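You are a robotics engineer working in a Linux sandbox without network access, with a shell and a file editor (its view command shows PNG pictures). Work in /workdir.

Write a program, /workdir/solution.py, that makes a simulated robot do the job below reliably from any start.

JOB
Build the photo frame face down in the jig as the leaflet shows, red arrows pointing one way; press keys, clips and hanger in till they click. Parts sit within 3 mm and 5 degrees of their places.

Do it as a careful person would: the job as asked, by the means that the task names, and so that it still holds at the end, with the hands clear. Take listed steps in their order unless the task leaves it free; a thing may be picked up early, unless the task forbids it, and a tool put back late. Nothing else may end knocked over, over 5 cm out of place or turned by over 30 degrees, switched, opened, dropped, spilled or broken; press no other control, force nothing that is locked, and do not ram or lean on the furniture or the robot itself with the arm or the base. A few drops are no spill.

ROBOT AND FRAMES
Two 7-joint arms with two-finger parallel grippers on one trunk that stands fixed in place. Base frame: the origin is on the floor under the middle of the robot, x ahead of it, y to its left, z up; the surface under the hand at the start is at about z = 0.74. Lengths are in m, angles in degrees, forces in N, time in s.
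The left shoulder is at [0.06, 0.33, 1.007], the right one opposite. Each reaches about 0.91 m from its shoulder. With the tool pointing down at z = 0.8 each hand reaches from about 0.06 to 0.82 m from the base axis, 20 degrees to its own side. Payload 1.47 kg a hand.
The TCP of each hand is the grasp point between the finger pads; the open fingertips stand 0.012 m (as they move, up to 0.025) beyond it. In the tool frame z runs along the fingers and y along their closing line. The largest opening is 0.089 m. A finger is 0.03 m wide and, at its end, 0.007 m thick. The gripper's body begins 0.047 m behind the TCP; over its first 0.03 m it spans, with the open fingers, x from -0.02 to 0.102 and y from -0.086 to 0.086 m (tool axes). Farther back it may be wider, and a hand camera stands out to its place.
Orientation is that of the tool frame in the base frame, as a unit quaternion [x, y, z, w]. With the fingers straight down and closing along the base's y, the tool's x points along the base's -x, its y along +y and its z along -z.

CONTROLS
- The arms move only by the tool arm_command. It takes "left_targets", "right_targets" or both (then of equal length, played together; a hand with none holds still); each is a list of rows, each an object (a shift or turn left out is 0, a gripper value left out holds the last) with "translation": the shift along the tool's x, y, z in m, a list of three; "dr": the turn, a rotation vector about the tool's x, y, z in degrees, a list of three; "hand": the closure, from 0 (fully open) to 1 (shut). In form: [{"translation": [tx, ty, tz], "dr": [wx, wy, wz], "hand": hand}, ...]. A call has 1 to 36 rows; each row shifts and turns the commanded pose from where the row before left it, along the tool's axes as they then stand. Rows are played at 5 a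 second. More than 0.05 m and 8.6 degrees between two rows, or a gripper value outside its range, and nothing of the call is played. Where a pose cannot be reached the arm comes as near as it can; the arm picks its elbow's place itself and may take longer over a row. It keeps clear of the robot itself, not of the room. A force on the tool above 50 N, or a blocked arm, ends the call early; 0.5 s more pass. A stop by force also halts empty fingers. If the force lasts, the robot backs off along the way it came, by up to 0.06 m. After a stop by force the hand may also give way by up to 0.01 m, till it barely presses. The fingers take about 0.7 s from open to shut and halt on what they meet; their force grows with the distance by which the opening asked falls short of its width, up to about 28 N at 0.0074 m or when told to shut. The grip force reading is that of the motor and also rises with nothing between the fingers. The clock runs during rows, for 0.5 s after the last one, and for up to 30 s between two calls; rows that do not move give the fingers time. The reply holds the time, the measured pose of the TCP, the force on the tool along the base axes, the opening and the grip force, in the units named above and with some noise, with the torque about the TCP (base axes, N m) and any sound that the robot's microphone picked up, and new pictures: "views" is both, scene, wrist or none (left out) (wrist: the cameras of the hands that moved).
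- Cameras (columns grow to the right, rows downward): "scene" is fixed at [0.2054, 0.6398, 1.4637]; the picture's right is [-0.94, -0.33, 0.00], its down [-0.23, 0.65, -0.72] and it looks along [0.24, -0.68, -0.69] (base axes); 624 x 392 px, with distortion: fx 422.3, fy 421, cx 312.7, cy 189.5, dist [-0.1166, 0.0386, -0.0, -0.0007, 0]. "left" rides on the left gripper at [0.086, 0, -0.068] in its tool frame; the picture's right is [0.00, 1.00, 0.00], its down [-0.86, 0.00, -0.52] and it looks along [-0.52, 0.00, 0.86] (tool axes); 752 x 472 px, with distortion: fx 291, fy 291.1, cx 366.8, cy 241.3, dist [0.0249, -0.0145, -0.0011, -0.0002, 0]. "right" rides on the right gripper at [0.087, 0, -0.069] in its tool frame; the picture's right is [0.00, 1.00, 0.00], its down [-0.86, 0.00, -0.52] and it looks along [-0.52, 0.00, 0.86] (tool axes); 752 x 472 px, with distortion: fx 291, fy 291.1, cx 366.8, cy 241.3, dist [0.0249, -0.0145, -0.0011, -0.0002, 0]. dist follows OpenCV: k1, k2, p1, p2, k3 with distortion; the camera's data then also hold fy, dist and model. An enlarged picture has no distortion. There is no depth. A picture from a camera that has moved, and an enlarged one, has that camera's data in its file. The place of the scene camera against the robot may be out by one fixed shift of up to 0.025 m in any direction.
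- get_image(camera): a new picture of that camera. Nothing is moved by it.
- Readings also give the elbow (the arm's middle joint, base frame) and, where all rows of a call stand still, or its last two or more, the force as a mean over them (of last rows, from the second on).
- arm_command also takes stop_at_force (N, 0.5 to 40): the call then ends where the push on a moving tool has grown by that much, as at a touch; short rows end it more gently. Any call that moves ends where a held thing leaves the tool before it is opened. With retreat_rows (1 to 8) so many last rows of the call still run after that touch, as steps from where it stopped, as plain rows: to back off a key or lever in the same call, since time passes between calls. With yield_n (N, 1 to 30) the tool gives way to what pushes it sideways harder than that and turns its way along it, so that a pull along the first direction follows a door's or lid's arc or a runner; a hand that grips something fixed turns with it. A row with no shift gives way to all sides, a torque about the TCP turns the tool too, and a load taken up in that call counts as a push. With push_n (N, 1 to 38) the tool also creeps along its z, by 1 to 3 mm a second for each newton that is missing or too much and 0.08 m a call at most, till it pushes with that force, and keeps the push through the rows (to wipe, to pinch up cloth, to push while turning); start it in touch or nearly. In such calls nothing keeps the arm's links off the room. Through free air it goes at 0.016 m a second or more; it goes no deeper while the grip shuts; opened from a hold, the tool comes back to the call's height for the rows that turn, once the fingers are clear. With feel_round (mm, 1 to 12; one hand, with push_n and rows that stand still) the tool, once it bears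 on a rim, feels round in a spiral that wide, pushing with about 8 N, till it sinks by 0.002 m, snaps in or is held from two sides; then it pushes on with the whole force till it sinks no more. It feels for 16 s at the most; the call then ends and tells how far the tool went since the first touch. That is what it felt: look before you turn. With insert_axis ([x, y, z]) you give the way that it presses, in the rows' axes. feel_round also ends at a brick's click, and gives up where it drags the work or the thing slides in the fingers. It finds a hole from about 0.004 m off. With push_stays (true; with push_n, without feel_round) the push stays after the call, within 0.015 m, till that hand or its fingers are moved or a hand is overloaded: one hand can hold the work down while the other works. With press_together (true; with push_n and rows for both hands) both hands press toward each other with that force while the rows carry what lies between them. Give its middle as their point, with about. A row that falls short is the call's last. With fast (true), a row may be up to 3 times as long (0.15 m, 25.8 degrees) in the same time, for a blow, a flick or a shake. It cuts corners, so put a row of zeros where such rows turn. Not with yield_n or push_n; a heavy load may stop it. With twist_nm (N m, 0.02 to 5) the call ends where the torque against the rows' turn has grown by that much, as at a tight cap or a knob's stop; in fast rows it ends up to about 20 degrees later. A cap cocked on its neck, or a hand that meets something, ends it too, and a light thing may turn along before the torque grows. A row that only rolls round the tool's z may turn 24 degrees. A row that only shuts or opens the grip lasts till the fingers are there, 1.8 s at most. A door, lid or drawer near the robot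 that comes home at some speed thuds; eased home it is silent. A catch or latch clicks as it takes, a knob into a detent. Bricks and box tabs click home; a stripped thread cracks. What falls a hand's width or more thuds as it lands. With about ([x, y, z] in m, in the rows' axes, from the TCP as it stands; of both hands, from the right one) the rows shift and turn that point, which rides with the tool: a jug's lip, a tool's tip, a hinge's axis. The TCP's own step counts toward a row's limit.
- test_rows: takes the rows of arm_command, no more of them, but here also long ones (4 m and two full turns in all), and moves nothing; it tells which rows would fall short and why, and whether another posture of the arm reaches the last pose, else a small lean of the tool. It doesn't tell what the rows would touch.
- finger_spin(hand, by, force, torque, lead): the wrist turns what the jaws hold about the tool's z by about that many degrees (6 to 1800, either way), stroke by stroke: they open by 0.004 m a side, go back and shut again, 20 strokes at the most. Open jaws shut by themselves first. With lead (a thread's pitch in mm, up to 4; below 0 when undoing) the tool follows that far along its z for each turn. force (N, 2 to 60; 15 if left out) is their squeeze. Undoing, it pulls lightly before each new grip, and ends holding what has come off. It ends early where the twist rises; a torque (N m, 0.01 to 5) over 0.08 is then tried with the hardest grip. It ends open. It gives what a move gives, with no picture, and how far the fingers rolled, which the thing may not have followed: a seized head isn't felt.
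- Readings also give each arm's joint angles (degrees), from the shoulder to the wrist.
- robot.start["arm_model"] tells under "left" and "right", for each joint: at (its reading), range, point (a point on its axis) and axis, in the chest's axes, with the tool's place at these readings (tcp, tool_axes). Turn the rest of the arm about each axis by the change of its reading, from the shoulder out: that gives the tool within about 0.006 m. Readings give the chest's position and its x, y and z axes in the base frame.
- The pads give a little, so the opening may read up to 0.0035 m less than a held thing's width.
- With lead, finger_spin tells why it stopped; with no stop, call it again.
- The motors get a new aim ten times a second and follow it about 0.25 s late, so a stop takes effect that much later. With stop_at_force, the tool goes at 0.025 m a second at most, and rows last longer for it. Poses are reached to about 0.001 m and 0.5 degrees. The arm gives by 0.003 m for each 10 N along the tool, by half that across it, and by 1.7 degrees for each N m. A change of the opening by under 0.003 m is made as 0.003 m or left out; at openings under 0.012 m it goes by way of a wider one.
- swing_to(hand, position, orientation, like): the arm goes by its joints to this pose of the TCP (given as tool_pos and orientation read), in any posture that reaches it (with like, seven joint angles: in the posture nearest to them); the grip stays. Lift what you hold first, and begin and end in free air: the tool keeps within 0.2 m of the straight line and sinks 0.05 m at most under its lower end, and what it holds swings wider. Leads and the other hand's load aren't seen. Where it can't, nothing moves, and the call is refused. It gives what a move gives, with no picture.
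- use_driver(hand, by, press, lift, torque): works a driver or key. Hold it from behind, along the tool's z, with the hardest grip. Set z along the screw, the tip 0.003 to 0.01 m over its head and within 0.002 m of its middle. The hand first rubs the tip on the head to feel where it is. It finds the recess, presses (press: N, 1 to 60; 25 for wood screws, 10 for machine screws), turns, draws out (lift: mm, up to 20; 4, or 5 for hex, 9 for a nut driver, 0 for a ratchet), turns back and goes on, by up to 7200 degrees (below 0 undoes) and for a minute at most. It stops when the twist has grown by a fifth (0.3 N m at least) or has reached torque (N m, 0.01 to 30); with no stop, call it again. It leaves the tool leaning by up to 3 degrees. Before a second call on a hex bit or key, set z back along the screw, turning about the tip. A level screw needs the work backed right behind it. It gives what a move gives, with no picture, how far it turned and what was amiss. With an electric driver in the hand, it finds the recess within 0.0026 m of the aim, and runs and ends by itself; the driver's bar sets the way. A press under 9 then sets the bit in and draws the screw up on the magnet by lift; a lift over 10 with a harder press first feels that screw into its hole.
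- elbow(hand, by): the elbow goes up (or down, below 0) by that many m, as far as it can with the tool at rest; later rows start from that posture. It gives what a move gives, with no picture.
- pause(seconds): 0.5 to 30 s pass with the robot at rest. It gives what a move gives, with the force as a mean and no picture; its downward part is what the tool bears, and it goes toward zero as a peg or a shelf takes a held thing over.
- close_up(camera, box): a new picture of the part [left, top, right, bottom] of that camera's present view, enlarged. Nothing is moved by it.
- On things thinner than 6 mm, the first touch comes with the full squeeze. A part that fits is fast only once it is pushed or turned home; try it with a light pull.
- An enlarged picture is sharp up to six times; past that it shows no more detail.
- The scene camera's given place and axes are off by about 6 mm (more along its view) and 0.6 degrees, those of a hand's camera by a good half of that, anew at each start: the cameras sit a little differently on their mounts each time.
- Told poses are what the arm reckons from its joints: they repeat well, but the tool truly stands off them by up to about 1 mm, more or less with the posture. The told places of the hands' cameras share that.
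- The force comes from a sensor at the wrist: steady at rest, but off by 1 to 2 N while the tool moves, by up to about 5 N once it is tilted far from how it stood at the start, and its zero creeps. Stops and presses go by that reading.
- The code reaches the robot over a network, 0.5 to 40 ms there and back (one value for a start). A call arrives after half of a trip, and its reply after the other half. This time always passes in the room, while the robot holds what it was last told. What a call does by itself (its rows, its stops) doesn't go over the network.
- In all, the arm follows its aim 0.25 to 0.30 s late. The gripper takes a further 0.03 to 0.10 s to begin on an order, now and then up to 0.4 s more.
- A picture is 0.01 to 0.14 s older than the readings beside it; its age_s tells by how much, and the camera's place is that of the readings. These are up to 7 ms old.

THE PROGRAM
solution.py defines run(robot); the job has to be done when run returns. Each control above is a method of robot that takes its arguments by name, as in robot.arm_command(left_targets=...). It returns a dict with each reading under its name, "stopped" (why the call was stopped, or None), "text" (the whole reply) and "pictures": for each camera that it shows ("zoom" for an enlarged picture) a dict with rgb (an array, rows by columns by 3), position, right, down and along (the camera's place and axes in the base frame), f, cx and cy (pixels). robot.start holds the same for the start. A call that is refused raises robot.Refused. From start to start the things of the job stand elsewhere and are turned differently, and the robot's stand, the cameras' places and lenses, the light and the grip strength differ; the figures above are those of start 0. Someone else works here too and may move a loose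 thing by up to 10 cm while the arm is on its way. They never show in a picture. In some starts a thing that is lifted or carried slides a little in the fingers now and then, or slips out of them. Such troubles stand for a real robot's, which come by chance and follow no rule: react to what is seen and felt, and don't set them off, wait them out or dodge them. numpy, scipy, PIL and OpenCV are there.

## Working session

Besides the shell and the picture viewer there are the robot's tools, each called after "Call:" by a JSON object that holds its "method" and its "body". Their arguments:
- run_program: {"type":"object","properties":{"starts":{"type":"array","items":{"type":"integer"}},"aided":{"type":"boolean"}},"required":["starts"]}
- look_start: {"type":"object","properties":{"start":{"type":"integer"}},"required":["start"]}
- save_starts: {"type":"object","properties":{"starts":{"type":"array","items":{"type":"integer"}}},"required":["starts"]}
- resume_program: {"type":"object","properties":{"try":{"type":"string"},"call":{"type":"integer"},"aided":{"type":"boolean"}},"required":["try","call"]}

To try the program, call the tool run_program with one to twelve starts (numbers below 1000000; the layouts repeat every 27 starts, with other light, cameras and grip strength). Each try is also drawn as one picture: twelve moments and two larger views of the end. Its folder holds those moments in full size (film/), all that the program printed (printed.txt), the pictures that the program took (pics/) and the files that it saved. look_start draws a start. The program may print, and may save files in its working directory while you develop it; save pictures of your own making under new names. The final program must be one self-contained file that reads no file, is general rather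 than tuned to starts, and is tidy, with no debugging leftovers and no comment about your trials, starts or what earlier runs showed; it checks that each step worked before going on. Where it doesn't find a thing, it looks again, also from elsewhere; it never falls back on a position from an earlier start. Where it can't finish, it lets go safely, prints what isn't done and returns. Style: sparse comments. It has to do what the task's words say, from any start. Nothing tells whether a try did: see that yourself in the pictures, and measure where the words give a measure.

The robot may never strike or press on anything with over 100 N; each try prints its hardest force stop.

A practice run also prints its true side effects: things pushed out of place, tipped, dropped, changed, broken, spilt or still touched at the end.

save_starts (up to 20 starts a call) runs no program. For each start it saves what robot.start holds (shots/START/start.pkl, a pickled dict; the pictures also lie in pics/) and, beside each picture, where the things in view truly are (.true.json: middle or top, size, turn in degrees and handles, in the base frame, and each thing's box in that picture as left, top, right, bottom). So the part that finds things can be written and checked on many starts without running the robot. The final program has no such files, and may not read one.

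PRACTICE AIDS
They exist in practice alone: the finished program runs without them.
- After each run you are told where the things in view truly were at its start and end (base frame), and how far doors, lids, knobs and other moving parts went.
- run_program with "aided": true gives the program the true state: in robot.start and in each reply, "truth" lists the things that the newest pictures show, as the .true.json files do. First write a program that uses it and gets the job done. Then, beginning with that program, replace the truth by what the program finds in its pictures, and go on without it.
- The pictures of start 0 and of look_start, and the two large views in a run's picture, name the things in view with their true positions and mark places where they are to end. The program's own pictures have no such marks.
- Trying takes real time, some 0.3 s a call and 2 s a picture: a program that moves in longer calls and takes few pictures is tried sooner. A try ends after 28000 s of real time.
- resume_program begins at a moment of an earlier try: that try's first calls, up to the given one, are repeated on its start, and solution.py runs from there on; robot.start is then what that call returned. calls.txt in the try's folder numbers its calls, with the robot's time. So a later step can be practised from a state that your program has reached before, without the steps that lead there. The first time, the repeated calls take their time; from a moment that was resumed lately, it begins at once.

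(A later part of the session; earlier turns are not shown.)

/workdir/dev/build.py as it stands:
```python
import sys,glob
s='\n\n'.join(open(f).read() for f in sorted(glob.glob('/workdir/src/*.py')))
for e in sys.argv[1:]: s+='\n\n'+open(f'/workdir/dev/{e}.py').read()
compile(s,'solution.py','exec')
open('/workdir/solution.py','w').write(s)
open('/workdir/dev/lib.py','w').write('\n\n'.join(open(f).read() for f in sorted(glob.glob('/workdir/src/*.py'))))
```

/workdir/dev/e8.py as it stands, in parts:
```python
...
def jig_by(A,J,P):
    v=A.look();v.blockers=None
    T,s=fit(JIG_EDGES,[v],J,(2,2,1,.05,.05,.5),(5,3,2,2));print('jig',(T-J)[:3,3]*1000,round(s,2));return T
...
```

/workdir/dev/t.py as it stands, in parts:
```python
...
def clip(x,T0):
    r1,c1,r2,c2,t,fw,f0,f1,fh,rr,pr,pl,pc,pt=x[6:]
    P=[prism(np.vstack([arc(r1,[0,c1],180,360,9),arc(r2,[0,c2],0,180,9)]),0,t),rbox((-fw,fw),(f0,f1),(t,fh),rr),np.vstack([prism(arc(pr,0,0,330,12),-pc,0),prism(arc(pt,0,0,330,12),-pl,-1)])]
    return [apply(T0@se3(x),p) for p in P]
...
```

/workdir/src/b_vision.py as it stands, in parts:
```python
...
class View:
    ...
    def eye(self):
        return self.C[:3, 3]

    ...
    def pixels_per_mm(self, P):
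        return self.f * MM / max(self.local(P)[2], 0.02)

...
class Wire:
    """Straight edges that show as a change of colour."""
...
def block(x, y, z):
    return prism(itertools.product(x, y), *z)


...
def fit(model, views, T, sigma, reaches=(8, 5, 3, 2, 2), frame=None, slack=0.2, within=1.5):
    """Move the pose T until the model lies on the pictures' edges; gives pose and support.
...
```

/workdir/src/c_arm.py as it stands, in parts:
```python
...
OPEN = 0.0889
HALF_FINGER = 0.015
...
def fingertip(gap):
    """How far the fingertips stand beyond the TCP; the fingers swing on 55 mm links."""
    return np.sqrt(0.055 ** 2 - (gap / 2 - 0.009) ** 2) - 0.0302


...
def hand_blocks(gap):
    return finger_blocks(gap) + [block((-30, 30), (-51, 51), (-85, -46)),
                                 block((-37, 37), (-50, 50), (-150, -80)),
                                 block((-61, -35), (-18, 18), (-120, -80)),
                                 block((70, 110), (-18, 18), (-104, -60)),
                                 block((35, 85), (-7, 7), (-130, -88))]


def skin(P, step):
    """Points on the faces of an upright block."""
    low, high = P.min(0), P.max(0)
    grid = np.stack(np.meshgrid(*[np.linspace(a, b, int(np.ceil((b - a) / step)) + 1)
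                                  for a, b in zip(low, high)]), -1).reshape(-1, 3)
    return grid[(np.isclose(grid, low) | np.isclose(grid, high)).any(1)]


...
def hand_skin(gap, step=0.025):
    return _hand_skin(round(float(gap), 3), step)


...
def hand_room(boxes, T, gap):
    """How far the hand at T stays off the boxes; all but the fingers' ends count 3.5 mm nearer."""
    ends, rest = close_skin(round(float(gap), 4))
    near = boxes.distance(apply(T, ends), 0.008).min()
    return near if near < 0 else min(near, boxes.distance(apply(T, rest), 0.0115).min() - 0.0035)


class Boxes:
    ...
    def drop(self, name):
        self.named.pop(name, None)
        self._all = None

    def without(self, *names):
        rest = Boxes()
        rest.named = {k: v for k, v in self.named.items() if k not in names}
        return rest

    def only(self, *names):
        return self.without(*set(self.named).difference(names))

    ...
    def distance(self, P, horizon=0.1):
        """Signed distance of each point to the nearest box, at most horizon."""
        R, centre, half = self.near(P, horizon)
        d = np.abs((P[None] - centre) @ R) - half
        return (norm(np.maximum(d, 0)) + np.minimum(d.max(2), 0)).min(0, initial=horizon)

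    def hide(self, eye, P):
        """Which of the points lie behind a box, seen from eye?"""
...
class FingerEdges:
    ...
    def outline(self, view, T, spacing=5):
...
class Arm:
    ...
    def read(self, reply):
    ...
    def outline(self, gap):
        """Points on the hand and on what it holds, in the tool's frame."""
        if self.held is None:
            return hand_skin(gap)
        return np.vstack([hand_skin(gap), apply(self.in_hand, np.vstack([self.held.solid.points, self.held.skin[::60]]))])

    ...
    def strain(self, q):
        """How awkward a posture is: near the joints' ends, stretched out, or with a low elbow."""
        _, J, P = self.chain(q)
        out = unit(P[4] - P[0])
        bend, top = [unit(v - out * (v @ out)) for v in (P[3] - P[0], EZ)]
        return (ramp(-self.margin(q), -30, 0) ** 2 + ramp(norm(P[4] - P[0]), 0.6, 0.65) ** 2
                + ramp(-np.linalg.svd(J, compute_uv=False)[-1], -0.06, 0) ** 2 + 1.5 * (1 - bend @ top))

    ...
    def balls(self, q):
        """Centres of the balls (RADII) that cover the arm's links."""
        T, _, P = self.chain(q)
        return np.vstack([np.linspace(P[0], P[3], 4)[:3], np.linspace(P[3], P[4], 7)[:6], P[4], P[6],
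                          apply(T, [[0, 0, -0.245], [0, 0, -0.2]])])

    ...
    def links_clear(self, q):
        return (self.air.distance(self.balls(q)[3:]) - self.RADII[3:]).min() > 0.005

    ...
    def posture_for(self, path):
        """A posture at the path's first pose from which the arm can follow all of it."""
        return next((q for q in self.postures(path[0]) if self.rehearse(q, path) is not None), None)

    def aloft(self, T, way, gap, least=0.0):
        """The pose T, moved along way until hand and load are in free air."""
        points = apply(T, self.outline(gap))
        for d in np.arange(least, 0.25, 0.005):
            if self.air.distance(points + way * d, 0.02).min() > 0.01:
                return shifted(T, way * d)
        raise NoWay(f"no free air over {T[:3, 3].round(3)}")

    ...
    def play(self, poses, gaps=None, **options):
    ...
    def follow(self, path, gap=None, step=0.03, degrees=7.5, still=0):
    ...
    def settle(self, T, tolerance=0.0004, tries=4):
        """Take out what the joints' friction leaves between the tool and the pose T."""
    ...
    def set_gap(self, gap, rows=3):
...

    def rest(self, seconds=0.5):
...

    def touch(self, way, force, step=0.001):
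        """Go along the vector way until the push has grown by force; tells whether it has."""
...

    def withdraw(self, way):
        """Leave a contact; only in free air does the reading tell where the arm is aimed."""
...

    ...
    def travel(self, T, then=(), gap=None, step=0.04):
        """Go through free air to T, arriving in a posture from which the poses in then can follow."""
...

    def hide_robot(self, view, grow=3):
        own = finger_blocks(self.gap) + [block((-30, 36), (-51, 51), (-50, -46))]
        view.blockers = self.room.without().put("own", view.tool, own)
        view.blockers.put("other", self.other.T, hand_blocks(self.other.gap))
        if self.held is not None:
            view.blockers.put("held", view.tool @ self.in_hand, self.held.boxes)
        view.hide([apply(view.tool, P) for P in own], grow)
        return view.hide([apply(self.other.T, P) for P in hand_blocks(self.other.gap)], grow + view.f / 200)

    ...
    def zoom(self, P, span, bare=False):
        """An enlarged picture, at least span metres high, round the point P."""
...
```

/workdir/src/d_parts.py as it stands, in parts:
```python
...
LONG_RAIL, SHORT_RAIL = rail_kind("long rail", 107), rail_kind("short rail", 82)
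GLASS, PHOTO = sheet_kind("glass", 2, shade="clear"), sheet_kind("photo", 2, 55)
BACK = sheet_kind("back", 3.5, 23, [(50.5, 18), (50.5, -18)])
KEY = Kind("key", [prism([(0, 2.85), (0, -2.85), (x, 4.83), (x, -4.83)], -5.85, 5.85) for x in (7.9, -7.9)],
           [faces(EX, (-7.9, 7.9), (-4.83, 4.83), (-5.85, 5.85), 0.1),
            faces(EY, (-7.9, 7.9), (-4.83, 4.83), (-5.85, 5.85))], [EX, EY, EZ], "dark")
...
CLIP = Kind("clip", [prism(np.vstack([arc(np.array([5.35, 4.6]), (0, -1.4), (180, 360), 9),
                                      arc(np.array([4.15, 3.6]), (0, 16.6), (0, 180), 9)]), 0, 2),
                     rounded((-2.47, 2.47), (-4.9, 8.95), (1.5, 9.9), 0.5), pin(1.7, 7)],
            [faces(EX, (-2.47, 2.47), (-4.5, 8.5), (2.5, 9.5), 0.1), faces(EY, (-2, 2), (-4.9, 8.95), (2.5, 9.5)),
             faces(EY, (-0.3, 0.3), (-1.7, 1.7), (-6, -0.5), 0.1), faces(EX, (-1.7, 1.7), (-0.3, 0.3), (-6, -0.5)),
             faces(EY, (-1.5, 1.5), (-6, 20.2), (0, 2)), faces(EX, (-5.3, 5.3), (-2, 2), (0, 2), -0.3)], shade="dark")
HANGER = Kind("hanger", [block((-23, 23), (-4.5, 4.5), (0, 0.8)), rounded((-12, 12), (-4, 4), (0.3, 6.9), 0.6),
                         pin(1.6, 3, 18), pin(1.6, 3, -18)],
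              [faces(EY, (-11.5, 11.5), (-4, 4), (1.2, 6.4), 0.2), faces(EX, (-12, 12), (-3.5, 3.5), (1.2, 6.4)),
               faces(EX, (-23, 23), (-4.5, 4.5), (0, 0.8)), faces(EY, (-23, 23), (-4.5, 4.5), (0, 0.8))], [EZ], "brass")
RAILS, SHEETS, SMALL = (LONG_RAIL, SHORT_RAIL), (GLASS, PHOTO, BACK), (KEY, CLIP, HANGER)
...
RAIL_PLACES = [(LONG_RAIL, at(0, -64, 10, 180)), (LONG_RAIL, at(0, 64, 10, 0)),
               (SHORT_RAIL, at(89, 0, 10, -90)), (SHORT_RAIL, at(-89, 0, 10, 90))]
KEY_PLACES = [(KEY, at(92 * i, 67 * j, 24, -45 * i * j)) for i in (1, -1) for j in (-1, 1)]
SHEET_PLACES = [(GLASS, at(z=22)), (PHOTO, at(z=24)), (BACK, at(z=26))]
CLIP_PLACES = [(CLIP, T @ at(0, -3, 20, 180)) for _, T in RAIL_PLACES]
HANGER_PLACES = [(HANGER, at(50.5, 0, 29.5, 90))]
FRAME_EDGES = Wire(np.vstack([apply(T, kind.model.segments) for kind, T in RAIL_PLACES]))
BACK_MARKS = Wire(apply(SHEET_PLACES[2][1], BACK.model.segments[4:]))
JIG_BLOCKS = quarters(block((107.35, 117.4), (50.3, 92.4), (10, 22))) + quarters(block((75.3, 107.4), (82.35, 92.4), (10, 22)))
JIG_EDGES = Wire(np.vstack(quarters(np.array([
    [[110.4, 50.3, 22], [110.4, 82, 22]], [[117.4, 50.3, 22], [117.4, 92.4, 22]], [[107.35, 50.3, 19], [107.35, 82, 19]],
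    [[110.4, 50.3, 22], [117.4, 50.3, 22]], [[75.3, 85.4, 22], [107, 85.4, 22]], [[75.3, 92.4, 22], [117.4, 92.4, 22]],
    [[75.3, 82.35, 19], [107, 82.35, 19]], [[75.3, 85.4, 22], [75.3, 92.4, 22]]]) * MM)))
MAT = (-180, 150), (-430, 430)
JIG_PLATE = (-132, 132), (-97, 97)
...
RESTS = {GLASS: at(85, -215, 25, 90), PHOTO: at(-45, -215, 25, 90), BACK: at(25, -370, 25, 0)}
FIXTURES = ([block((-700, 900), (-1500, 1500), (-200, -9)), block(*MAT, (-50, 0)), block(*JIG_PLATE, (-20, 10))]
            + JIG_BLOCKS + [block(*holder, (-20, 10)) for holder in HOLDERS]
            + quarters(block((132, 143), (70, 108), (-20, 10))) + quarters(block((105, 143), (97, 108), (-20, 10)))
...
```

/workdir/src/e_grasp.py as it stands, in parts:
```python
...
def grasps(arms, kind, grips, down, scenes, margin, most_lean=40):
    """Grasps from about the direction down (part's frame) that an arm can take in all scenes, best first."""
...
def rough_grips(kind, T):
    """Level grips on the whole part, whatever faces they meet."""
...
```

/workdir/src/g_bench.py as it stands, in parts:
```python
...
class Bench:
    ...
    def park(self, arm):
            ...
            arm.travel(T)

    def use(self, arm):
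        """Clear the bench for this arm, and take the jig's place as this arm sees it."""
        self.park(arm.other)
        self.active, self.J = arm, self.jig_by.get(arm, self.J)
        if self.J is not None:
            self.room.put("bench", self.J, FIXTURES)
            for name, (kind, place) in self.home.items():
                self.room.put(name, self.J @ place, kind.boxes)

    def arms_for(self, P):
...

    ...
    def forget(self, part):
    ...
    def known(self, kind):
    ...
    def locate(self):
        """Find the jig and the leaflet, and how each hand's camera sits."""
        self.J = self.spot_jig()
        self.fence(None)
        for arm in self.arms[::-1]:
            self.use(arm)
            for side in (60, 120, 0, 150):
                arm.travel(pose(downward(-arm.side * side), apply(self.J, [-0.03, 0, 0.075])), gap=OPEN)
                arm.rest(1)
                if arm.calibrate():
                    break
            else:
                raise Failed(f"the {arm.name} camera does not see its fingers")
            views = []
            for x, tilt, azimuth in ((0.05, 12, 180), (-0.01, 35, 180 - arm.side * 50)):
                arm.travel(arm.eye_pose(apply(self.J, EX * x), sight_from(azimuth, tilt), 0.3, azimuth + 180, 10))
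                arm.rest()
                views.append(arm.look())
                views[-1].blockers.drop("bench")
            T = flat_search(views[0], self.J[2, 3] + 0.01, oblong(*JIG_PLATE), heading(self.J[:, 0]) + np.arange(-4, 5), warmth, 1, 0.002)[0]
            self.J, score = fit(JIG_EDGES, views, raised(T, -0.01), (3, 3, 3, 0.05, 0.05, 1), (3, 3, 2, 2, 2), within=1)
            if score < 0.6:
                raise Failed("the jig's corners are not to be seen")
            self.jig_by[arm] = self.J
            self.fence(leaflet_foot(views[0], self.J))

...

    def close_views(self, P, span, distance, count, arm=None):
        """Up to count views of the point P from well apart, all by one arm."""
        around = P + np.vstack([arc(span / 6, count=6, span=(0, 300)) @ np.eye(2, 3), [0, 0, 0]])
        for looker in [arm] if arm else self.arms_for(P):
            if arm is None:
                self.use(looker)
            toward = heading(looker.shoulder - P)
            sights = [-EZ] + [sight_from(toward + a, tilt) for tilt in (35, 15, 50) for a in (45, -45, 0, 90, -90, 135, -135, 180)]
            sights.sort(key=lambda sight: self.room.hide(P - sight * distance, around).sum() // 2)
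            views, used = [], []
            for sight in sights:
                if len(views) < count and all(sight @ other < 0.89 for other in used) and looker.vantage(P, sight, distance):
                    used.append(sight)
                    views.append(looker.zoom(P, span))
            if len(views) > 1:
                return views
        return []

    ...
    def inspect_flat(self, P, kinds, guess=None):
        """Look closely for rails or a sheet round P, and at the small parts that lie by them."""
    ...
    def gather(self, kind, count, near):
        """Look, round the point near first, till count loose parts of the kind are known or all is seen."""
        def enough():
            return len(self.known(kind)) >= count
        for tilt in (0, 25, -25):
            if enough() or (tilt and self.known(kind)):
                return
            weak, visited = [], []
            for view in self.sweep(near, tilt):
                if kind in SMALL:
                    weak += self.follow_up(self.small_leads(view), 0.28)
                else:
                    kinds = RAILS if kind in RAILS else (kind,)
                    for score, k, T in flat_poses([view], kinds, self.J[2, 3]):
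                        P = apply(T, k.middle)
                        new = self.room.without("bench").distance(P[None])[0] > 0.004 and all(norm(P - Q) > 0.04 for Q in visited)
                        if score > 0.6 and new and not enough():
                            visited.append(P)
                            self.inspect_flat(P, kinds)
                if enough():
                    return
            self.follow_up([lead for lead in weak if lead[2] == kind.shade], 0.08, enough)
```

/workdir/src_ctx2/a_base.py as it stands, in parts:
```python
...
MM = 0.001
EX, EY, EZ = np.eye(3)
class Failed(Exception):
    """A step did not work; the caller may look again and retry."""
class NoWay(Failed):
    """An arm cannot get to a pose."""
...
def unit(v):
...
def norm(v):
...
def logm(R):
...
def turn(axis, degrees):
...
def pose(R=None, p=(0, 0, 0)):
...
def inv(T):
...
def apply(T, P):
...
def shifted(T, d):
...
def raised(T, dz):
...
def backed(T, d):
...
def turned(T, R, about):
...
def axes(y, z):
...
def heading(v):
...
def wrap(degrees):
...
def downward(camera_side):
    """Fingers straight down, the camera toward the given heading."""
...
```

```bash
cd /workdir && cat > dev/ed.py <<'E'
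def sub(f,a,b,n=1):
    f='/workdir/'+f;s=open(f).read();assert a in s,(f,a);open(f,'w').write(s.replace(a,b) if n==0 else s.replace(a,b,n))
E
cd dev && cat > t2.py <<'E'
from ed import sub
f='src/c_arm.py'
sub(f,'''        view.blockers = self.room.without().put("own", view.tool, own)
        view.blockers.put("other", self.other.T, hand_blocks(self.other.gap))
''','''        view.blockers = self.blockers().put("own", view.tool, own)
''')
sub(f,'''    def hide_robot(self''','''    def blockers(self):
        """What may stand in this camera's way: the things on the bench, and the other arm."""
        other = self.other
        links = [P + np.array([[-0.85], [0.85]]) * radius for P, radius in zip(other.balls(other.q), self.RADII)]
        return self.room.without().put("hand", other.T, hand_blocks(other.gap)).put("links", np.eye(4), links)

    def hide_robot(self''')
f='src/d_parts.py'
sub(f,'''FIXTURES = ([block((-700, 900), (-1500, 1500), (-200, -9)), block(*MAT, (-50, 0)), block(*JIG_PLATE, (-20, 10))]
            + JIG_BLOCKS''','''GROUND = [block((-700, 900), (-1500, 1500), (-200, -8.5)), block(*MAT, (-50, 0))]
FIXTURES = ([block(*JIG_PLATE, (-20, 10))] + JIG_BLOCKS''')
f='src/g_bench.py'
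sub(f,'self.room.put("bench", self.J, FIXTURES)','self.room.put("ground", self.J, GROUND).put("fixtures", self.J, FIXTURES)')
sub(f,'blockers.drop("bench")','blockers.drop("fixtures")')
sub(f,'self.room.without("bench")','self.room.without("ground", "fixtures")')
sub(f,'count, arm=None):','count, arm=None, facing=EZ):')
sub(f,'''            sights.sort(key=lambda sight: self.room.hide(P - sight * distance, around).sum() // 2)
''','''            blockers = looker.blockers()
            sights.sort(key=lambda sight: blockers.hide(P - sight * distance, around).sum() // 2 + 2 * (sight @ facing > -0.4))
''')
E
python3 t2.py; cd ..; cat > src/h_hands.py <<'E'
# ---------------------------------------------------------------- taking, passing and putting down

def lowest(T, points):
    return apply(T, points)[:, 2].min()


def reaches(view, P, *millimetres):
    return [max(2, r * view.pixels_per_mm(P)) for r in millimetres]


def refit(model, views, T, sigma, P, frame=None, widest=2.5):
    """Fit a model that is known to lie within a few mm of T, at the scale of the views at the point P."""
    steps = reaches(views[-1], P, *widest * np.array([1, 0.7, 0.45, 0.25, 0.15, 0.08]))
    return fit(model, views, T, sigma, steps, frame, slack=0.15, within=max(1.3, 0.15 * views[-1].pixels_per_mm(P)))


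class Hands(Bench):
    def two_views(self, arm, hover, then, gap, P, span):
        """Arrive at hover by way of a second viewpoint; gives a view of the point P from each."""
        aside = shifted(hover, EZ * 0.01 - 0.05 * unit(hover[:3, 0] * [1, 1, 0]))
        views = []
        for T, onward in ((aside, [hover] + then), (hover, then)):
            try:
                arm.travel(T, onward, gap)
            except NoWay:
                if T is hover:
                    raise
                continue
            arm.rest()
            views.append(arm.zoom(P, span))
        return views

    def shut_on(self, arm, kind, width):
        arm.set_gap(0, 4)
        least, most = (0.0012, 0.05) if width is None else (width - 0.0022, width + 0.0025)
        if not least < arm.gap < most:
            raise Failed(f"the fingers did not close on the {kind.name}")

    def let_go(self, arm):
        arm.set_gap(min(arm.gap + 0.006, OPEN))
        arm.held = None
        arm.withdraw(-arm.T[:3, 2] * 0.016)

    def rise(self, arm):
        arm.follow([arm.aloft(arm.aim, EZ, arm.gap, 0.005)], step=0.012)

    def close_in(self, arm, T):
        """Move the open fingers along their length to T, stopping at a touch."""
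        near = backed(T, 0.024)
        arm.follow([near], step=0.015)
        arm.settle(near)
        if arm.touch(T[:3, 2] * 0.024, 3.5, 0.002):
            if (T[:3, 3] - arm.T[:3, 3]) @ T[:3, 2] > 0.0018:
                raise Failed("the fingers met something on their way")
            T = shifted(T, T[:3, 2] * ((arm.T[:3, 3] - T[:3, 3]) @ T[:3, 2] - 0.0006))
        arm.settle(T, tries=2)

    def pick(self, part, grasp, rough=False):
        arm, kind = grasp.arm, part.kind
        self.use(arm)
        self.forget(part)
        self.last_seen = part.centre
        T = part.T @ grasp.G
        hover = arm.aloft(T, -T[:3, 2], grasp.opening, 0.055)
        views = self.two_views(arm, hover, [T], grasp.opening, part.centre, 0.02 + kind.size.max())
        seen, score = refit(kind.model, views, part.T, (2, 2, 1.2, 2.5, 2.5, 3), part.centre)
        if score < 0.55:
            raise Failed(f"the {kind.name} is not where it was")
        self.close_in(arm, seen @ grasp.G)
        self.shut_on(arm, kind, None if rough else grasp.width)
        self.take_hold(arm, kind, seen, grasp)
        self.rise(arm)
        self.check_hold(arm)

    def take_hold(self, arm, kind, seen, grasp):
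        """The pads centre the part between them; along them it stays as it was seen."""
        miss = apply(inv(arm.T), (seen @ grasp.G)[:3, 3]) * [1, 0, 1]
        arm.held, arm.in_hand = kind, shifted(inv(grasp.G), miss)

    def check_hold(self, arm):
        if arm.gap < 0.0009:
            raise Failed(f"the {arm.held.name} slipped out")

    def look_in_hand(self, arm):
        """See whether the part has slid in the fingers."""
        self.check_hold(arm)
        kind = arm.held
        centre = apply(arm.in_hand, kind.middle)
        view = arm.zoom(apply(arm.T, centre), 0.012 + kind.size.max() * (1 if kind in SMALL else 2))
        view.blockers = view.blockers.only("own")
        expected, P = view.tool @ arm.in_hand, apply(view.tool, centre)
        T, score = refit(kind.model, [view], expected, (0.4, 0.1, 0.4, 0.4, 1, 0.4), P, view.tool, 1.2)
        if score < 0.8:
            for dx, dz, pitch in itertools.product((0, -4, 4), (0, 3), (0, -10, 10)):
                start = turned(shifted(expected, view.tool[:3, :3] @ [dx * MM, 0, dz * MM]), turn(view.tool[:3, 1], pitch), P)
                slid, rival = refit(kind.model, [view], start, (2, 0.1, 2, 0.4, 6, 0.4), P, view.tool)
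                if rival > score + 0.12:
                    T, score = slid, rival - 0.1
        if score > 0.4:
            arm.in_hand = inv(view.tool) @ T

    def set_down(self, arm):
        """Lay what the hand holds on a free patch of the mat, within easy reach of both arms."""
        self.use(arm)
        kind, G = arm.held, inv(arm.in_hand)
        attitude = np.eye(3) if G[2, 2] < -0.7 else downward(0) @ arm.in_hand[:3, :3]
        things = self.room.without("ground")
        spots = [apply(self.J, [x * MM, y * MM, 0]) for x in range(-135, 106, 30) for y in range(-385, 386, 35)]
        facing = heading(arm.T[:, 0]) - heading(attitude @ G[:3, 0])
        for P in sorted(spots, key=lambda P: max(norm(P - a.shoulder) for a in self.arms) + 2 * max(0.38 - P[0], 0)):
            for yaw in sorted(range(0, 360, 45), key=lambda a: abs(wrap(a - facing))):
                S = pose(turn(EZ, yaw) @ attitude, P)
                T = raised(S @ G, P[2] - lowest(S @ G, arm.outline(arm.gap)))
                points = apply(T @ arm.in_hand, kind.skin[::7])
                if things.distance(points).min() < (0.035 if kind in SMALL else 0.018) or hand_room(things, T, arm.gap + 0.008) < 0.003:
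                    continue
                try:
                    arm.travel(arm.aloft(T, EZ, arm.gap), [T])
                except NoWay:
                    continue
                arm.follow([raised(T, 0.025)])
                arm.touch(-EZ * 0.028, 2.5, 0.0015)
                self.last_seen = points.mean(0)
                self.let_go(arm)
                return self.rise(arm)
        raise NoWay(f"no free place for the {kind.name}")

    def meeting(self, give, take):
        """The part's pose in the air over the jig at which one hand can give it and the other take it."""
        a, b = give.G[:3, 2], take.G[:3, 2]
        across = unit(a - b) * -give.arm.side
        down = a + b if norm(a + b) > 0.1 else take.G[:3, 0]
        upright = axes(across, across * (across @ down) - down).T
        fingers = apply(take.G, EZ * fingertip(take.width))
        rolls = (0, -20, 20, -40) if norm(a + b) > 0.6 else range(-150, 181, 30)
        best = (np.inf, None)
        for roll, yaw, tip in sorted(itertools.product(rolls, (0, 25, -25), (0, 20, -20)), key=lambda r: abs(r[0]) / 3 + abs(r[1]) + abs(r[2])):
            R = turn(EZ, yaw) @ turn(EX, tip) @ turn(EY, roll) @ upright
            S = pose(R, self.J[:3, 3] + EX * np.clip(0.48 - self.J[0, 3], -0.04, 0.04) - R @ fingers)
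            bottom = min(min(lowest(S @ g.G, hand_skin(g.opening)), backed(S @ g.G, 0.25)[2, 3] - 0.09) for g in (give, take))
            S = raised(S, self.J[2, 3] + 0.07 - bottom)
            postures = [g.arm.posture_for([S @ g.G, backed(S @ g.G, 0.06)]) for g in (give, take)]
            if any(q is None or not g.arm.links_clear(q) for g, q in zip((give, take), postures)):
                continue
            apart = cdist(give.arm.balls(postures[0]), take.arm.balls(postures[1])) - Arm.RADII - Arm.RADII[:, None]
            cost = give.arm.strain(postures[0]) + take.arm.strain(postures[1]) + 3 * (S[2, 3] - self.J[2, 3] - 0.08)
            if apart.min() > 0.03 and cost < best[0]:
                best = (cost, S)
            if best[0] < 0.3:
                break
        return best[1]

    def hand_over(self, give, take, S):
        giver, taker, kind = give.arm, take.arm, give.arm.held
        giver.travel(S @ give.G, [backed(S @ give.G, 0.06)])
        giver.rest()
        self.look_in_hand(giver)
        S = self.jig_by[taker] @ inv(self.jig_by[giver]) @ giver.T @ giver.in_hand
        P = apply(S, kind.middle)
        views = self.two_views(taker, backed(S @ take.G, 0.05), [S @ take.G], take.opening, P, 0.025 + kind.size.max())
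        seen, score = refit(kind.model, views, S, (2, 2, 2, 1.5, 1.5, 1.5), P, widest=3)
        if score < 0.4:
            raise Failed(f"the {kind.name} is not seen in the {giver.name} hand")
        try:
            self.close_in(taker, seen @ take.G)
            self.shut_on(taker, kind, take.width)
        except Failed:
            self.let_go(taker)
            taker.follow([backed(taker.aim, 0.04)])
            raise
        self.take_hold(taker, kind, seen, take)
        self.let_go(giver)
        giver.follow([backed(giver.aim, 0.045)])
        self.use(taker)
        self.check_hold(taker)

    # ---- choosing how to take a part

    def direct_grasp(self, part, place, margin):
        """A grasp in which the part can be both lifted and put in its place."""
        kind, others = part.kind, self.room.without(part)
        goal = raised(self.J @ place, 0.007 * (kind is KEY))
        options = [(g, T) for T in [part.T @ twin for twin in kind.twins] if T[2, 2] > 0.45
                   for g in grasps(self.arms, kind, kind.grips[:2], -EZ, [(T, others), (goal, others)], margin)[:1]]
        if options:
            grasp, part.T = max(options, key=lambda option: option[0].worth)
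            return grasp

    def handover_grasps(self, part, place, margin):
        """Grasps for one hand to lift the part and the other to take it over, and where they meet."""
        kind, others = part.kind, self.room.without(part)
        goal = raised(self.J @ place, 0.0054 * (kind is KEY))
        pairs = []
        for giver in self.arms_for(part.centre):
            for take in grasps([giver.other], kind, kind.grips[:1], -EZ, [(goal, others)], margin)[:3]:
                for T in [part.T @ twin for twin in kind.twins]:
                    crowded = others.without()
                    for gap in (take.width, take.opening):
                        crowded.put(gap, T @ take.G, [P + 0.002 * np.sign(P - P.mean(0)) for P in hand_blocks(gap)])
                    pairs += [(give, take, T) for give in grasps([giver], kind, kind.grips, -T[2, :3], [(T, crowded)], margin)[:3]]
            for give, take, T in sorted(pairs, key=lambda pair: -pair[0].worth - pair[1].worth)[:8]:
                S = self.meeting(give, take)
                if S is not None:
                    part.T = T
                    return give, take, S
            pairs = []

    def take(self, part, place):
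        """Get the part into a hand that can put it in its place; gives that arm, or None if it was only moved."""
        kind, scenes = part.kind, [(part.T, self.room.without(part))]
        for margin in (0.003, 0.0015):
            grasp = self.direct_grasp(part, place, margin)
            if grasp:
                self.pick(part, grasp)
                return grasp.arm
        for margin in (0.0015,) if kind in SMALL and part.T[2, 2] < 0.9 else ():
            plan = self.handover_grasps(part, place, margin)
            if plan:
                self.pick(part, plan[0])
                self.hand_over(*plan)
                return plan[1].arm
        for grips in (kind.grips, rough_grips(kind, part.T)):
            for grasp in grasps(self.arms, kind, grips, -part.T[2, :3], scenes, 0.0015)[:1]:
                self.pick(part, grasp, rough=True)
                return self.set_down(grasp.arm)
        raise Failed(f"no way to take the {kind.name}")
E
cat > src/i_build.py <<'E'
# ---------------------------------------------------------------- building the frame

ENTRY = {KEY: 0.012, CLIP: 0.007, HANGER: 0.003}
PINCH_DEPTH = 0.011


class Pinch:
    """Fingers pitched down over and under a sheet's edge, which lies toward -inward in the sheet's frame."""

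    def __init__(self, kind, inward, along, pitch, flip):
        self.inward, self.pitch, self.flip, self.thickness = inward, pitch, flip, kind.size[2]
        self.length = abs(inward @ kind.size)
        self.edge = -inward * self.length / 2 + np.cross(EZ, inward) * along
        a = np.radians(pitch)
        self.opening = 0.002 + (self.thickness + 0.002 + PINCH_DEPTH * np.sin(a)) / np.cos(a)
        self.open = self.tool(pitch, self.opening, 0.002)
        self.shut = self.tool(0, self.thickness, 0)

    def tool(self, pitch, gap, play):
        R = turn(np.cross(EZ, self.inward), pitch)
        ahead, up = R @ self.inward, R @ EZ
        return pose(axes(self.flip * up, ahead), self.edge + up * (gap / 2 - play) - ahead * (fingertip(gap) - PINCH_DEPTH))

    def propped(self, S, pitch):
        """The sheet at S, with the held edge raised about the far one."""
        return S @ shifted(turned(np.eye(4), turn(np.cross(EZ, self.inward), pitch), self.inward * self.length / 2), -self.inward * 0.002)

    def lowering(self, S, G, rim):
        """Tool poses and openings that let the held edge down on the lower pad, till that is just over rim."""
        a, start = np.radians(self.pitch), self.propped(S, self.pitch)
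        depth = fingertip(self.thickness) - apply(inv(G), self.edge)[2]
        last = np.degrees(np.arcsin((rim + 0.001 - S[2, 3] + depth * np.sin(a) + 0.007 * np.cos(a)) / self.length))
        poses, gaps = [], []
        for pitch in np.linspace(self.pitch, last, 24):
            bend = np.radians(self.pitch - pitch)
            gaps.append(depth * np.tan(bend) + self.thickness / np.cos(bend) + 0.004)
            way = apply(self.propped(S, pitch), self.edge) - apply(start, self.edge) + start[:3, 2] * (gaps[-1] - self.thickness) / 2
            poses.append(backed(shifted(start @ G, way), fingertip(gaps[-1]) - fingertip(self.thickness)))
        return poses, gaps


class Builder(Hands):
    def __init__(self, robot):
        super().__init__(robot)
        self.last_seen = None

    def sight_place(self, arm, place, marks, height, span):
        """Hover over the place, and give the tool's pose for it as this hand's camera sees place and part."""
        T = self.J @ place @ inv(arm.in_hand)
        P = apply(self.J, [*place[:2, 3], 0.03])
        views = self.two_views(arm, arm.aloft(T, EZ, arm.gap, height), [T], None, P, span)
        for view in views:
            view.blockers = view.blockers.only("own", "held", *[n for n, (k, _) in self.home.items() if marks is JIG_EDGES or k is CLIP])
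        local = Wire(marks.segments - apply(inv(self.J), P))
        seen, score = refit(local, views, pose(self.J[:3, :3], P), (1, 1, 0.5, 0.05, 0.05, 0.6 if marks is BACK_MARKS else 0.15), P, widest=2)
        self.look_in_hand(arm)
        if score < 0.5:
            raise Failed(f"the place for the {arm.held.name} does not look as it should")
        return seen @ inv(pose(self.J[:3, :3], P)) @ self.J @ place @ inv(arm.in_hand)

    # ---- rails

    def put_rail(self, arm, place):
        T = self.sight_place(arm, place, JIG_EDGES, 0.04, 0.4)
        outward = (self.J @ place)[:3, 1]
        above = shifted(T, EZ * 0.024 + outward * 0.002)
        arm.follow([above], step=0.012)
        arm.settle(above)
        for way in (-EZ * 0.011, -EZ * 0.003 - outward * 0.0016, -EZ * 0.014):
            if arm.touch(way, 8):
                break
        if arm.T[2, 3] - T[2, 3] > 0.0025:
            arm.withdraw(EZ * 0.02)
            self.rise(arm)
            return False
        self.let_go(arm)
        self.rise(arm)
        return True

    # ---- keys, clips and hanger

    def push_home(self, arm, clicks):
        """Push down harder and harder till a click is heard."""
        for force in (10, 17, 24, 31, 38):
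            if arm.clicks == clicks:
                arm.touch(-EZ * (0.004 + 0.00035 * force), force, 0.0005)
        return arm.clicks > clicks

    def press(self, arm, P, R, clicks):
        """Press on the point P with the shut fingertips; leaning fingers press with their lower edge."""
        low_side = -np.sign(R[2, 0]) * (abs(R[2, 0]) > 0.03)
        T = pose(R, P - R @ [low_side * (HALF_FINGER - 0.0005), 0, fingertip(0)])
        arm.follow([raised(T, 0.014)], 0, still=3)
        arm.settle(raised(T, 0.014), 0.0007)
        arm.touch(-EZ * 0.018, 3)
        home = self.push_home(arm, clicks)
        arm.withdraw(EZ * 0.016)
        return home

    def put_small(self, arm, place):
        kind, clicks = arm.held, arm.clicks
        entry = ENTRY[kind]
        T = self.sight_place(arm, place, BACK_MARKS if kind is HANGER else FRAME_EDGES, entry + 0.02, 0.06)
        top = apply(T @ arm.in_hand, EZ * kind.solid.points[:, 2].max())
        arm.follow([raised(T, entry + 0.004)], step=0.01)
        arm.settle(raised(T, entry + 0.004), 0.0003)
        arm.touch(-EZ * (entry + 0.006), 3, 0.0007)

        def entered():
            return arm.clicks > clicks or arm.T[2, 3] - T[2, 3] < max(entry - 0.003, entry / 2)
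        if not entered():
            arm.play([arm.aim] * 2, push_n=9, feel_round=3.5, insert_axis=(-arm.aim[2, :3]).tolist())
        if not entered():
            arm.withdraw(EZ * 0.012)
            self.rise(arm)
            return False
        home = kind is not KEY and self.push_home(arm, clicks)
        self.let_go(arm)
        home = home or self.press(arm, top, T[:3, :3], clicks)
        self.rise(arm)
        if not home:
            raise Failed(f"the {kind.name} did not click")
        return True

    # ---- glass, photo and back

    def plan_pinch(self, part, place):
        kind, others, options = part.kind, self.room.without(part), []
        for inward, flip in itertools.product((EX, -EX, EY, -EY), (1, -1)):
            for pitch, along in itertools.product((40, 48, 56, 62), (0, 0.018, -0.018)):
                pinch = Pinch(kind, inward, along, pitch, flip)
                T = part.T @ pinch.open
                if min(hand_room(others, backed(T, d), pinch.opening) for d in (0, 0.01, 0.02)) < 0.0012:
                    continue
                for arm, twin in itertools.product(self.arms, kind.twins):
                    lowering, gaps = pinch.lowering(self.J @ place @ twin, pinch.shut, self.J[2, 3] + 0.03)
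                    postures = [arm.posture_for([T, backed(T, 0.06), raised(T, pinch.length)]),
                                arm.posture_for([lowering[-1], raised(lowering[0], 0.04)])]
                    if hand_room(others, lowering[-1], gaps[-1]) > 0 and all(q is not None and arm.links_clear(q) for q in postures):
                        options.append((sum(map(arm.strain, postures)) + 0.03 * pitch + 10 * abs(along), arm, pinch, place @ twin))
                break
        if not options:
            raise Failed(f"no way to take the {kind.name}")
        return min(options, key=lambda option: option[0])[1:]

    def take_sheet(self, arm, part, pinch):
        kind, T = part.kind, part.T @ pinch.open
        self.use(arm)
        self.forget(part)
        self.last_seen = part.centre
        hover = arm.aloft(T, -T[:3, 2], pinch.opening, 0.05)
        views = self.two_views(arm, hover, [T, raised(T, pinch.length)], pinch.opening, apply(part.T, pinch.edge), 0.25)
        seen, score = refit(kind.model, views, part.T, (1.5, 1.5, 0.5, 0.2, 0.2, 0.5), part.centre)
        if score < 0.5:
            raise Failed(f"the {kind.name} is not where it was")
        self.close_in(arm, seen @ pinch.open)
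        arm.set_gap(0, 4)
        arm.held, arm.in_hand = kind, inv(pinch.shut)
        arm.follow([arm.aloft(arm.aim, EZ, pinch.thickness)], step=0.006)
        self.check_hold(arm)

    def put_sheet(self, arm, place, pinch):
        """Set the far edge in the rebate, let the held edge down, and draw the lower finger from under it."""
        kind, S, watcher = arm.held, self.J @ place, arm.other
        propped, rim = pinch.propped(S, pinch.pitch), self.J[2, 3] + 0.03
        arm.travel(arm.aloft(propped @ pinch.shut, EZ, arm.gap), pinch.lowering(S, pinch.shut, rim)[0][::23], step=0.025)
        arm.rest()
        to_watcher = self.jig_by[watcher] @ inv(self.J)
        expected = to_watcher @ arm.T @ arm.in_hand
        views = self.close_views(expected[:3, 3], 0.24, 0.3, 2, watcher, expected[:3, 2])
        self.park(watcher)
        self.check_hold(arm)
        if views:
            seen, score = refit(kind.model, views, expected, (4, 4, 1.5, 1, 1, 4), expected[:3, 3], expected, 5)
            if score > 0.6:
                arm.in_hand = inv(to_watcher @ arm.T) @ seen
        G = inv(arm.in_hand)
        above = raised(propped @ G, 0.014)
        arm.follow([above], step=0.012)
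        arm.settle(above)
        arm.touch(-EZ * 0.018, 1.5, 0.0006)
        poses, gaps = pinch.lowering(S, G, rim)
        arm.held = None
        arm.play(poses, gaps)
        arm.follow([shifted(arm.aim, -S[:3, :3] @ pinch.inward * 0.015)], step=0.001)
        arm.follow([backed(raised(arm.aim, 0.02), 0.02)])
        self.rise(arm)
        return True

    # ---- the leaflet's steps

    def fit_part(self, part, place):
        """One attempt to get the part into its place; tells whether it went in."""
        kind = part.kind
        if kind in SHEETS:
            arm, pinch, place = self.plan_pinch(part, place)
            self.take_sheet(arm, part, pinch)
            put = functools.partial(self.put_sheet, pinch=pinch)
        else:
            arm, put = self.take(part, place), self.put_rail if kind in RAILS else self.put_small
            if arm is None:
                return False
        self.last_seen = apply(self.J @ place, kind.middle)
        if not any(put(arm, place) for _ in range(3)):
            raise Failed(f"the {kind.name} does not go in")
        return True

    def recover(self):
        """Get both hands empty and into free air."""
        for arm in sorted(self.arms, key=lambda a: a.held is not None):
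            arm.rest()
            if arm.held is not None and arm.gap < 0.0009:
                self.last_seen = np.r_[apply(arm.T @ arm.in_hand, arm.held.middle)[:2], self.J[2, 3] + 0.005]
                arm.held = None
            if self.air.distance(apply(arm.T, arm.outline(arm.gap))).min() < 0.008:
                if arm.held is None:
                    self.let_go(arm)
                self.rise(arm)
            if arm.held is not None:
                self.set_down(arm)

    def find(self, kind, count):
        """The loose parts of a kind; looks first where one was last seen, else where the board holds them."""
        near, self.last_seen = self.last_seen, None
        if kind in SHEETS and not self.known(kind):
            self.inspect_flat(apply(self.J @ RESTS[kind], kind.middle), (kind,), self.J @ RESTS[kind])
        self.gather(kind, count, apply(self.J, STORES[kind]) if near is None else near)
        return self.known(kind)

    def step(self, items):
        """Bring the parts of one step of the leaflet to their places; tells whether all are there."""
        for _ in range(8 + 4 * len(items)):
            missing = [(name, kind, place) for name, (kind, place) in items.items() if name not in self.home]
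            if not missing:
                return True
            name, kind, place = missing[0]
            try:
                parts = self.find(kind, sum(k is kind for _, k, _ in missing))
                if not parts:
                    print(f"No {kind.name} is to be seen.")
                    return False
                part = min(parts, key=lambda p: (p.tries, norm(p.centre - (self.J @ place)[:3, 3])))
                part.tries += 1
                if self.fit_part(part, place):
                    self.home[name], self.last_seen = (kind, place), None
            except Failed as trouble:
                print(f"{name}: {trouble}; looking again.")
                self.recover()
        return all(name in self.home for name in items)


def numbered(places):
    return {kind.name + (f" {i + 1}" if len(places) > 1 else ""): (kind, T) for i, (kind, T) in enumerate(places)}


STEPS = [numbered(places) for places in (RAIL_PLACES, KEY_PLACES, *[[p] for p in SHEET_PLACES], CLIP_PLACES, HANGER_PLACES)]


def run(robot):
    builder = Builder(robot)
    try:
        builder.locate()
        all(builder.step(items) for items in STEPS)
    except Failed as trouble:
        print(f"Stopped: {trouble}.")
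    for arm in builder.arms:
        builder.park(arm)
    missing = [name for items in STEPS for name in items if name not in builder.home]
    print("Not done: " + ", ".join(missing) + "." if missing else "The frame is built.")
E
cat >> src/d_parts.py <<'E'
STORES = {kind: np.array([x, y, 5]) * MM for kind, (x, y) in {
    LONG_RAIL: (0, 270), SHORT_RAIL: (0, 270), KEY: (-100, 250), GLASS: (85, -215), PHOTO: (-45, -215),
    BACK: (25, -370), CLIP: (-110, -230), HANGER: (-110, -350)}.items()}
E
cat > dev/tap.py <<'E'
import pickle,time,traceback,builtins
np.set_printoptions(precision=2,suppress=True,linewidth=200)
LOG=open('log.txt','w');DATA=[];TRUE={};FITS=[];B=[None];DEPTH=[0];T0=time.time()
def log(*a): print(' '*DEPTH[0]+' '.join(map(str,a)),file=LOG,flush=True)
def print(*a,**k):
    builtins.print(*a,**k)
    if 'file' not in k: log('!!!',*a)
NAMES={'key':'bow tie key','clip':'back clip','hanger':'toothed brass hanger','long rail':'long frame rail','short rail':'short frame rail','glass':'small glass pane','photo':'mounted photo','back':'photo back'}
class Tap:
    n=0;pics=0;t=0
    def __init__(s,r): s.r=r
    def __getattr__(s,k):
        f=getattr(s.r,k)
        if k in('start','Refused'): return f
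        def g(**a):
            o=f(**a);Tap.n+=1;Tap.t=o.get('time',Tap.t)
            if k in('get_image','close_up'): Tap.pics+=1;TRUE[Tap.pics-1]=o.get('truth')
            t=[l for l in o['text'].split('\n') if not any(l.startswith(k) for k in('left_','right_','chest','time','left joints','right joints'))]
            h='left' if 'left_targets' in a or a.get('hand')=='left' else 'right'
            x={q:a[q] for q in('stop_at_force','push_n','feel_round') if q in a}
            if k=='swing_to' or (x or t) and k=='arm_command' or k=='pause' and any('heard' in l for l in t):
                log('#',Tap.n,h[0],k if k!='arm_command' else '',list(x.values()),np.array(o[h+'_tool_pos'])*1000,o[h+'_wrist_force'],o[h+'_finger_gap'],'|'.join(t).split('; the commanded')[0][:230])
            return o
        return g
_vo=Arm.view_of
def view_of(self,pic):
    v=_vo(self,pic);v.index=Tap.pics-1;v.arm=self.name;v.call=Tap.n
    DATA.append(dict(index=v.index,arm=self.name,call=Tap.n,C=v.C,tool=v.tool,gap=self.gap,other=(self.other.T,self.other.gap),room={str(k):b for k,b in self.room.named.items()},pic={k:pic.get(k) for k in('f','fy','cx','cy','dist') if pic.get(k) is not None}))
    return v
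Arm.view_of=view_of
def rel(P): return (apply(inv(B[0].J),P)*1000).round() if B[0] and B[0].J is not None else P
def terr(kind,T):
    l=[t for t in TRUE.get(Tap.pics-1) or [] if t['name']==NAMES[kind.name]]
    if not l: return ''
    t=min(l,key=lambda t:norm(apply(T,kind.middle)-t['centre']))
    return f"err {((apply(T,kind.middle)-t['centre'])*1000).round(1)} tilt {np.degrees(np.arccos(np.clip(T[2,2],-1,1))):.0f}/{t['tilt']} yaw {heading(T[:,0]):.0f}/{t['yaw']}"
def show(x):
    if isinstance(x,(Arm,Kind)): return x.name
    if isinstance(x,Part): return f"<{x.kind.name} {rel(x.centre)} up {x.T[2,:3]} {terr(x.kind,x.T)}>"
    if isinstance(x,Grasp): return f"<G {x.arm.name} w{x.width*1000:.1f} {x.worth:.2f} z{x.G[:3,2]} in{inv(x.G)[:3,3]*1000}>"
    if isinstance(x,Pinch): return f"<pinch {x.inward} {x.pitch} {x.flip} {x.edge*1000}>"
    if isinstance(x,View): return f"v{x.index}"
    if isinstance(x,np.ndarray): return str(rel(x)) if x.shape==(3,) else f"T{(x[:3,3]*1000).round()}" if x.shape==(4,4) else ''
    if isinstance(x,(list,tuple)): return '['+' '.join(map(show,x))+']'
    return f'{x:.3g}' if isinstance(x,float) else str(x)
def trace(cls,*names):
    for name in names:
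        def w(self,*a,_f=getattr(cls,name),_n=name,**k):
            log(f'> {_n} #{Tap.n}',*map(show,a));DEPTH[0]+=1;t=time.process_time()
            try: r=_f(self,*a,**k)
            finally: DEPTH[0]-=1
            if r is not None or time.process_time()-t>3: log(f'< {_n}',show(r),f'{time.process_time()-t:.1f}s')
            return r
        setattr(cls,name,w)
_refit=refit
def refit(model,views,T,sigma,P,frame=None,*a,**k):
    S,sc=_refit(model,views,T,sigma,P,frame,*a,**k);kind=next((k for k in RAILS+SHEETS+SMALL if k.model is model),None);F=np.eye(3) if frame is None else frame[:3,:3]
    FITS.append((kind.name if kind else model.segments,[v.index for v in views],[{str(k):b for k,b in v.blockers.named.items()} for v in views],T,S,sc))
    if len(FITS)<2 or FITS[-2][1]!=FITS[-1][1] or sc>.6: log(f'fit{len(FITS)-1}',kind.name if kind else 'marks',show(views),f'{sc:.2f}',(apply(S@inv(T),P)-P)@F*1000,np.degrees(logm(S@inv(T)))@F,terr(kind,S) if kind else '')
    return S,sc
trace(Builder,*[n for n in 'locate inspect_small inspect_flat gather pick hand_over set_down direct_grasp handover_grasps put_rail put_small press plan_pinch take_sheet put_sheet recover fence check_places feel_height'.split() if hasattr(Builder,n)])
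trace(Arm,'calibrate')
_shut=Builder.shut_on
def shut_on(self,arm,*a):
    try: _shut(self,arm,*a)
    finally: log('shut',arm.gap,arm.force)
Builder.shut_on=shut_on
_init=Builder.__init__
def init(self,r): _init(self,r);B[0]=self
Builder.__init__=init
def dump(extra=None): pickle.dump((extra,DATA,TRUE),open('d.pkl','wb'));pickle.dump(FITS,open('f.pkl','wb'))
_run=run
def run(robot):
    try: _run(Tap(robot))
    except Exception: log(traceback.format_exc());builtins.print(traceback.format_exc()[-500:])
    finally: dump(B[0].J);print(f'calls {Tap.n} pics {Tap.pics} t {Tap.t:.0f} cpu {time.process_time():.0f} real {time.time()-T0:.0f}')
E
python3 dev/build.py tap && python3 -c "
import sys;sys.path.insert(0,'dev');import lib"
```

```text
(no output)
```

Call:
{"method": "run_program", "body": {"starts": [0], "aided": true}}

```text
start 0: the program ran to its end; ended at 3303 s after 1868 calls; force stops 0; side effects: none; picture: runs/016_start0/film.png
truly, at the start (base frame, m): short frame rail middle [0.555, 0.155, 0.759], turned 0.0 degrees; long frame rail middle [0.555, 0.083, 0.759], turned 0.0 degrees; short frame rail middle [0.555, 0.227, 0.759], turned 0.0 degrees; long frame rail middle [0.555, 0.299, 0.759], turned 0.0 degrees; small glass pane middle [0.63, -0.297, 0.775], turned 0.0 degrees; mounted photo middle [0.5, -0.297, 0.775], turned 0.0 degrees; photo back middle [0.57, -0.452, 0.776], turned -90.0 degrees; bow tie key middle [0.511, 0.342, 0.755], turned -149.0 degrees; back clip middle [0.334, 0.028, 0.745], turned 136.0 degrees; bow tie key middle [0.377, 0.052, 0.755], turned 134.0 degrees; back clip middle [0.334, -0.396, 0.745], turned -170.0 degrees; bow tie key middle [0.379, 0.261, 0.755], turned -180.0 degrees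; back clip middle [0.426, -0.48, 0.754], turned 168.0 degrees; bow tie key middle [0.407, 0.323, 0.755], turned -90.0 degrees; back clip middle [0.485, -0.458, 0.754], turned -148.0 degrees; toothed brass hanger middle [0.663, -0.413, 0.754], turned 42.0 degrees
truly, at the end (base frame, m): short frame rail middle [0.625, -0.054, 0.777], turned -67.0 degrees; long frame rail middle [0.568, -0.148, 0.768], turned -157.0 degrees; short frame rail middle [0.459, -0.124, 0.768], turned 114.0 degrees; long frame rail middle [0.471, 0.057, 0.771], turned 90.0 degrees; small glass pane middle [0.539, -0.086, 0.777], turned -67.0 degrees; mounted photo middle [0.542, -0.091, 0.778], turned -67.0 degrees; photo back middle [0.542, -0.091, 0.781], turned -67.0 degrees; back clip middle [0.564, -0.139, 0.78], turned -156.0 degrees; bow tie key middle [0.653, -0.114, 0.774], turned -66.0 degrees; back clip middle [0.483, 0.058, 0.781], turned 90.0 degrees; back clip middle [0.425, -0.509, 0.754], turned 168.0 degrees; back clip middle [0.395, 0.081, 0.754], turned -145.0 degrees; toothed brass hanger middle [0.662, -0.441, 0.754], turned 42.0 degrees; peg holder middle [0.383, 0.498, 0.744], turned -90.0 degrees
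short rail 4: the fingers did not close on the short rail; looking again.
clip 2: left arm stopped: stopped in row 4 (left hand): the held thing left the tool; the commanded pose is now the measured one; looking again.
clip 2: the clip does not go in; looking again.
clip 2: the place for the clip does not look as it should; looking again.
clip 2: the clip is not where it was; looking again.
clip 2: the place for the clip does not look as it should; looking again.
clip 2: the place for the clip does not look as it should; looking again.
clip 2: the place for the clip does not look as it should; looking again.
clip 2: the place for the clip does not look as it should; looking again.
clip 2: the place for the clip does not look as it should; looking again.
clip 2: the place for the clip does not look as it should; looking again.
clip 2: the place for the clip does not look as it should; looking again.
clip 2: the place for the clip does not look as it should; looking again.
clip 2: the place for the clip does not look as it should; looking again.
clip 2: the place for the clip does not look as it should; looking again.
clip 2: the place for the clip does not look as it should; looking again.
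clip 2: the place for the clip does not look as it should; looking again.
clip 2: the place for the clip does not look as it should; looking again.
clip 2: the place for the clip does not look as it should; looking again.
clip 2: the place for the clip does not look as it should; looking again.
clip 2: the place for the clip does not look as it should; looking again.
clip 2: the place for the clip does not look as it should; looking again.
clip 2: the place for the clip does not look as it should; looking again.
clip 2: the place for the clip does not look as it should; looking again.
Not done: clip 2, clip 3, clip 4, hanger.
calls 1868 pics 358 t 3303 cpu 363 real 3560
```

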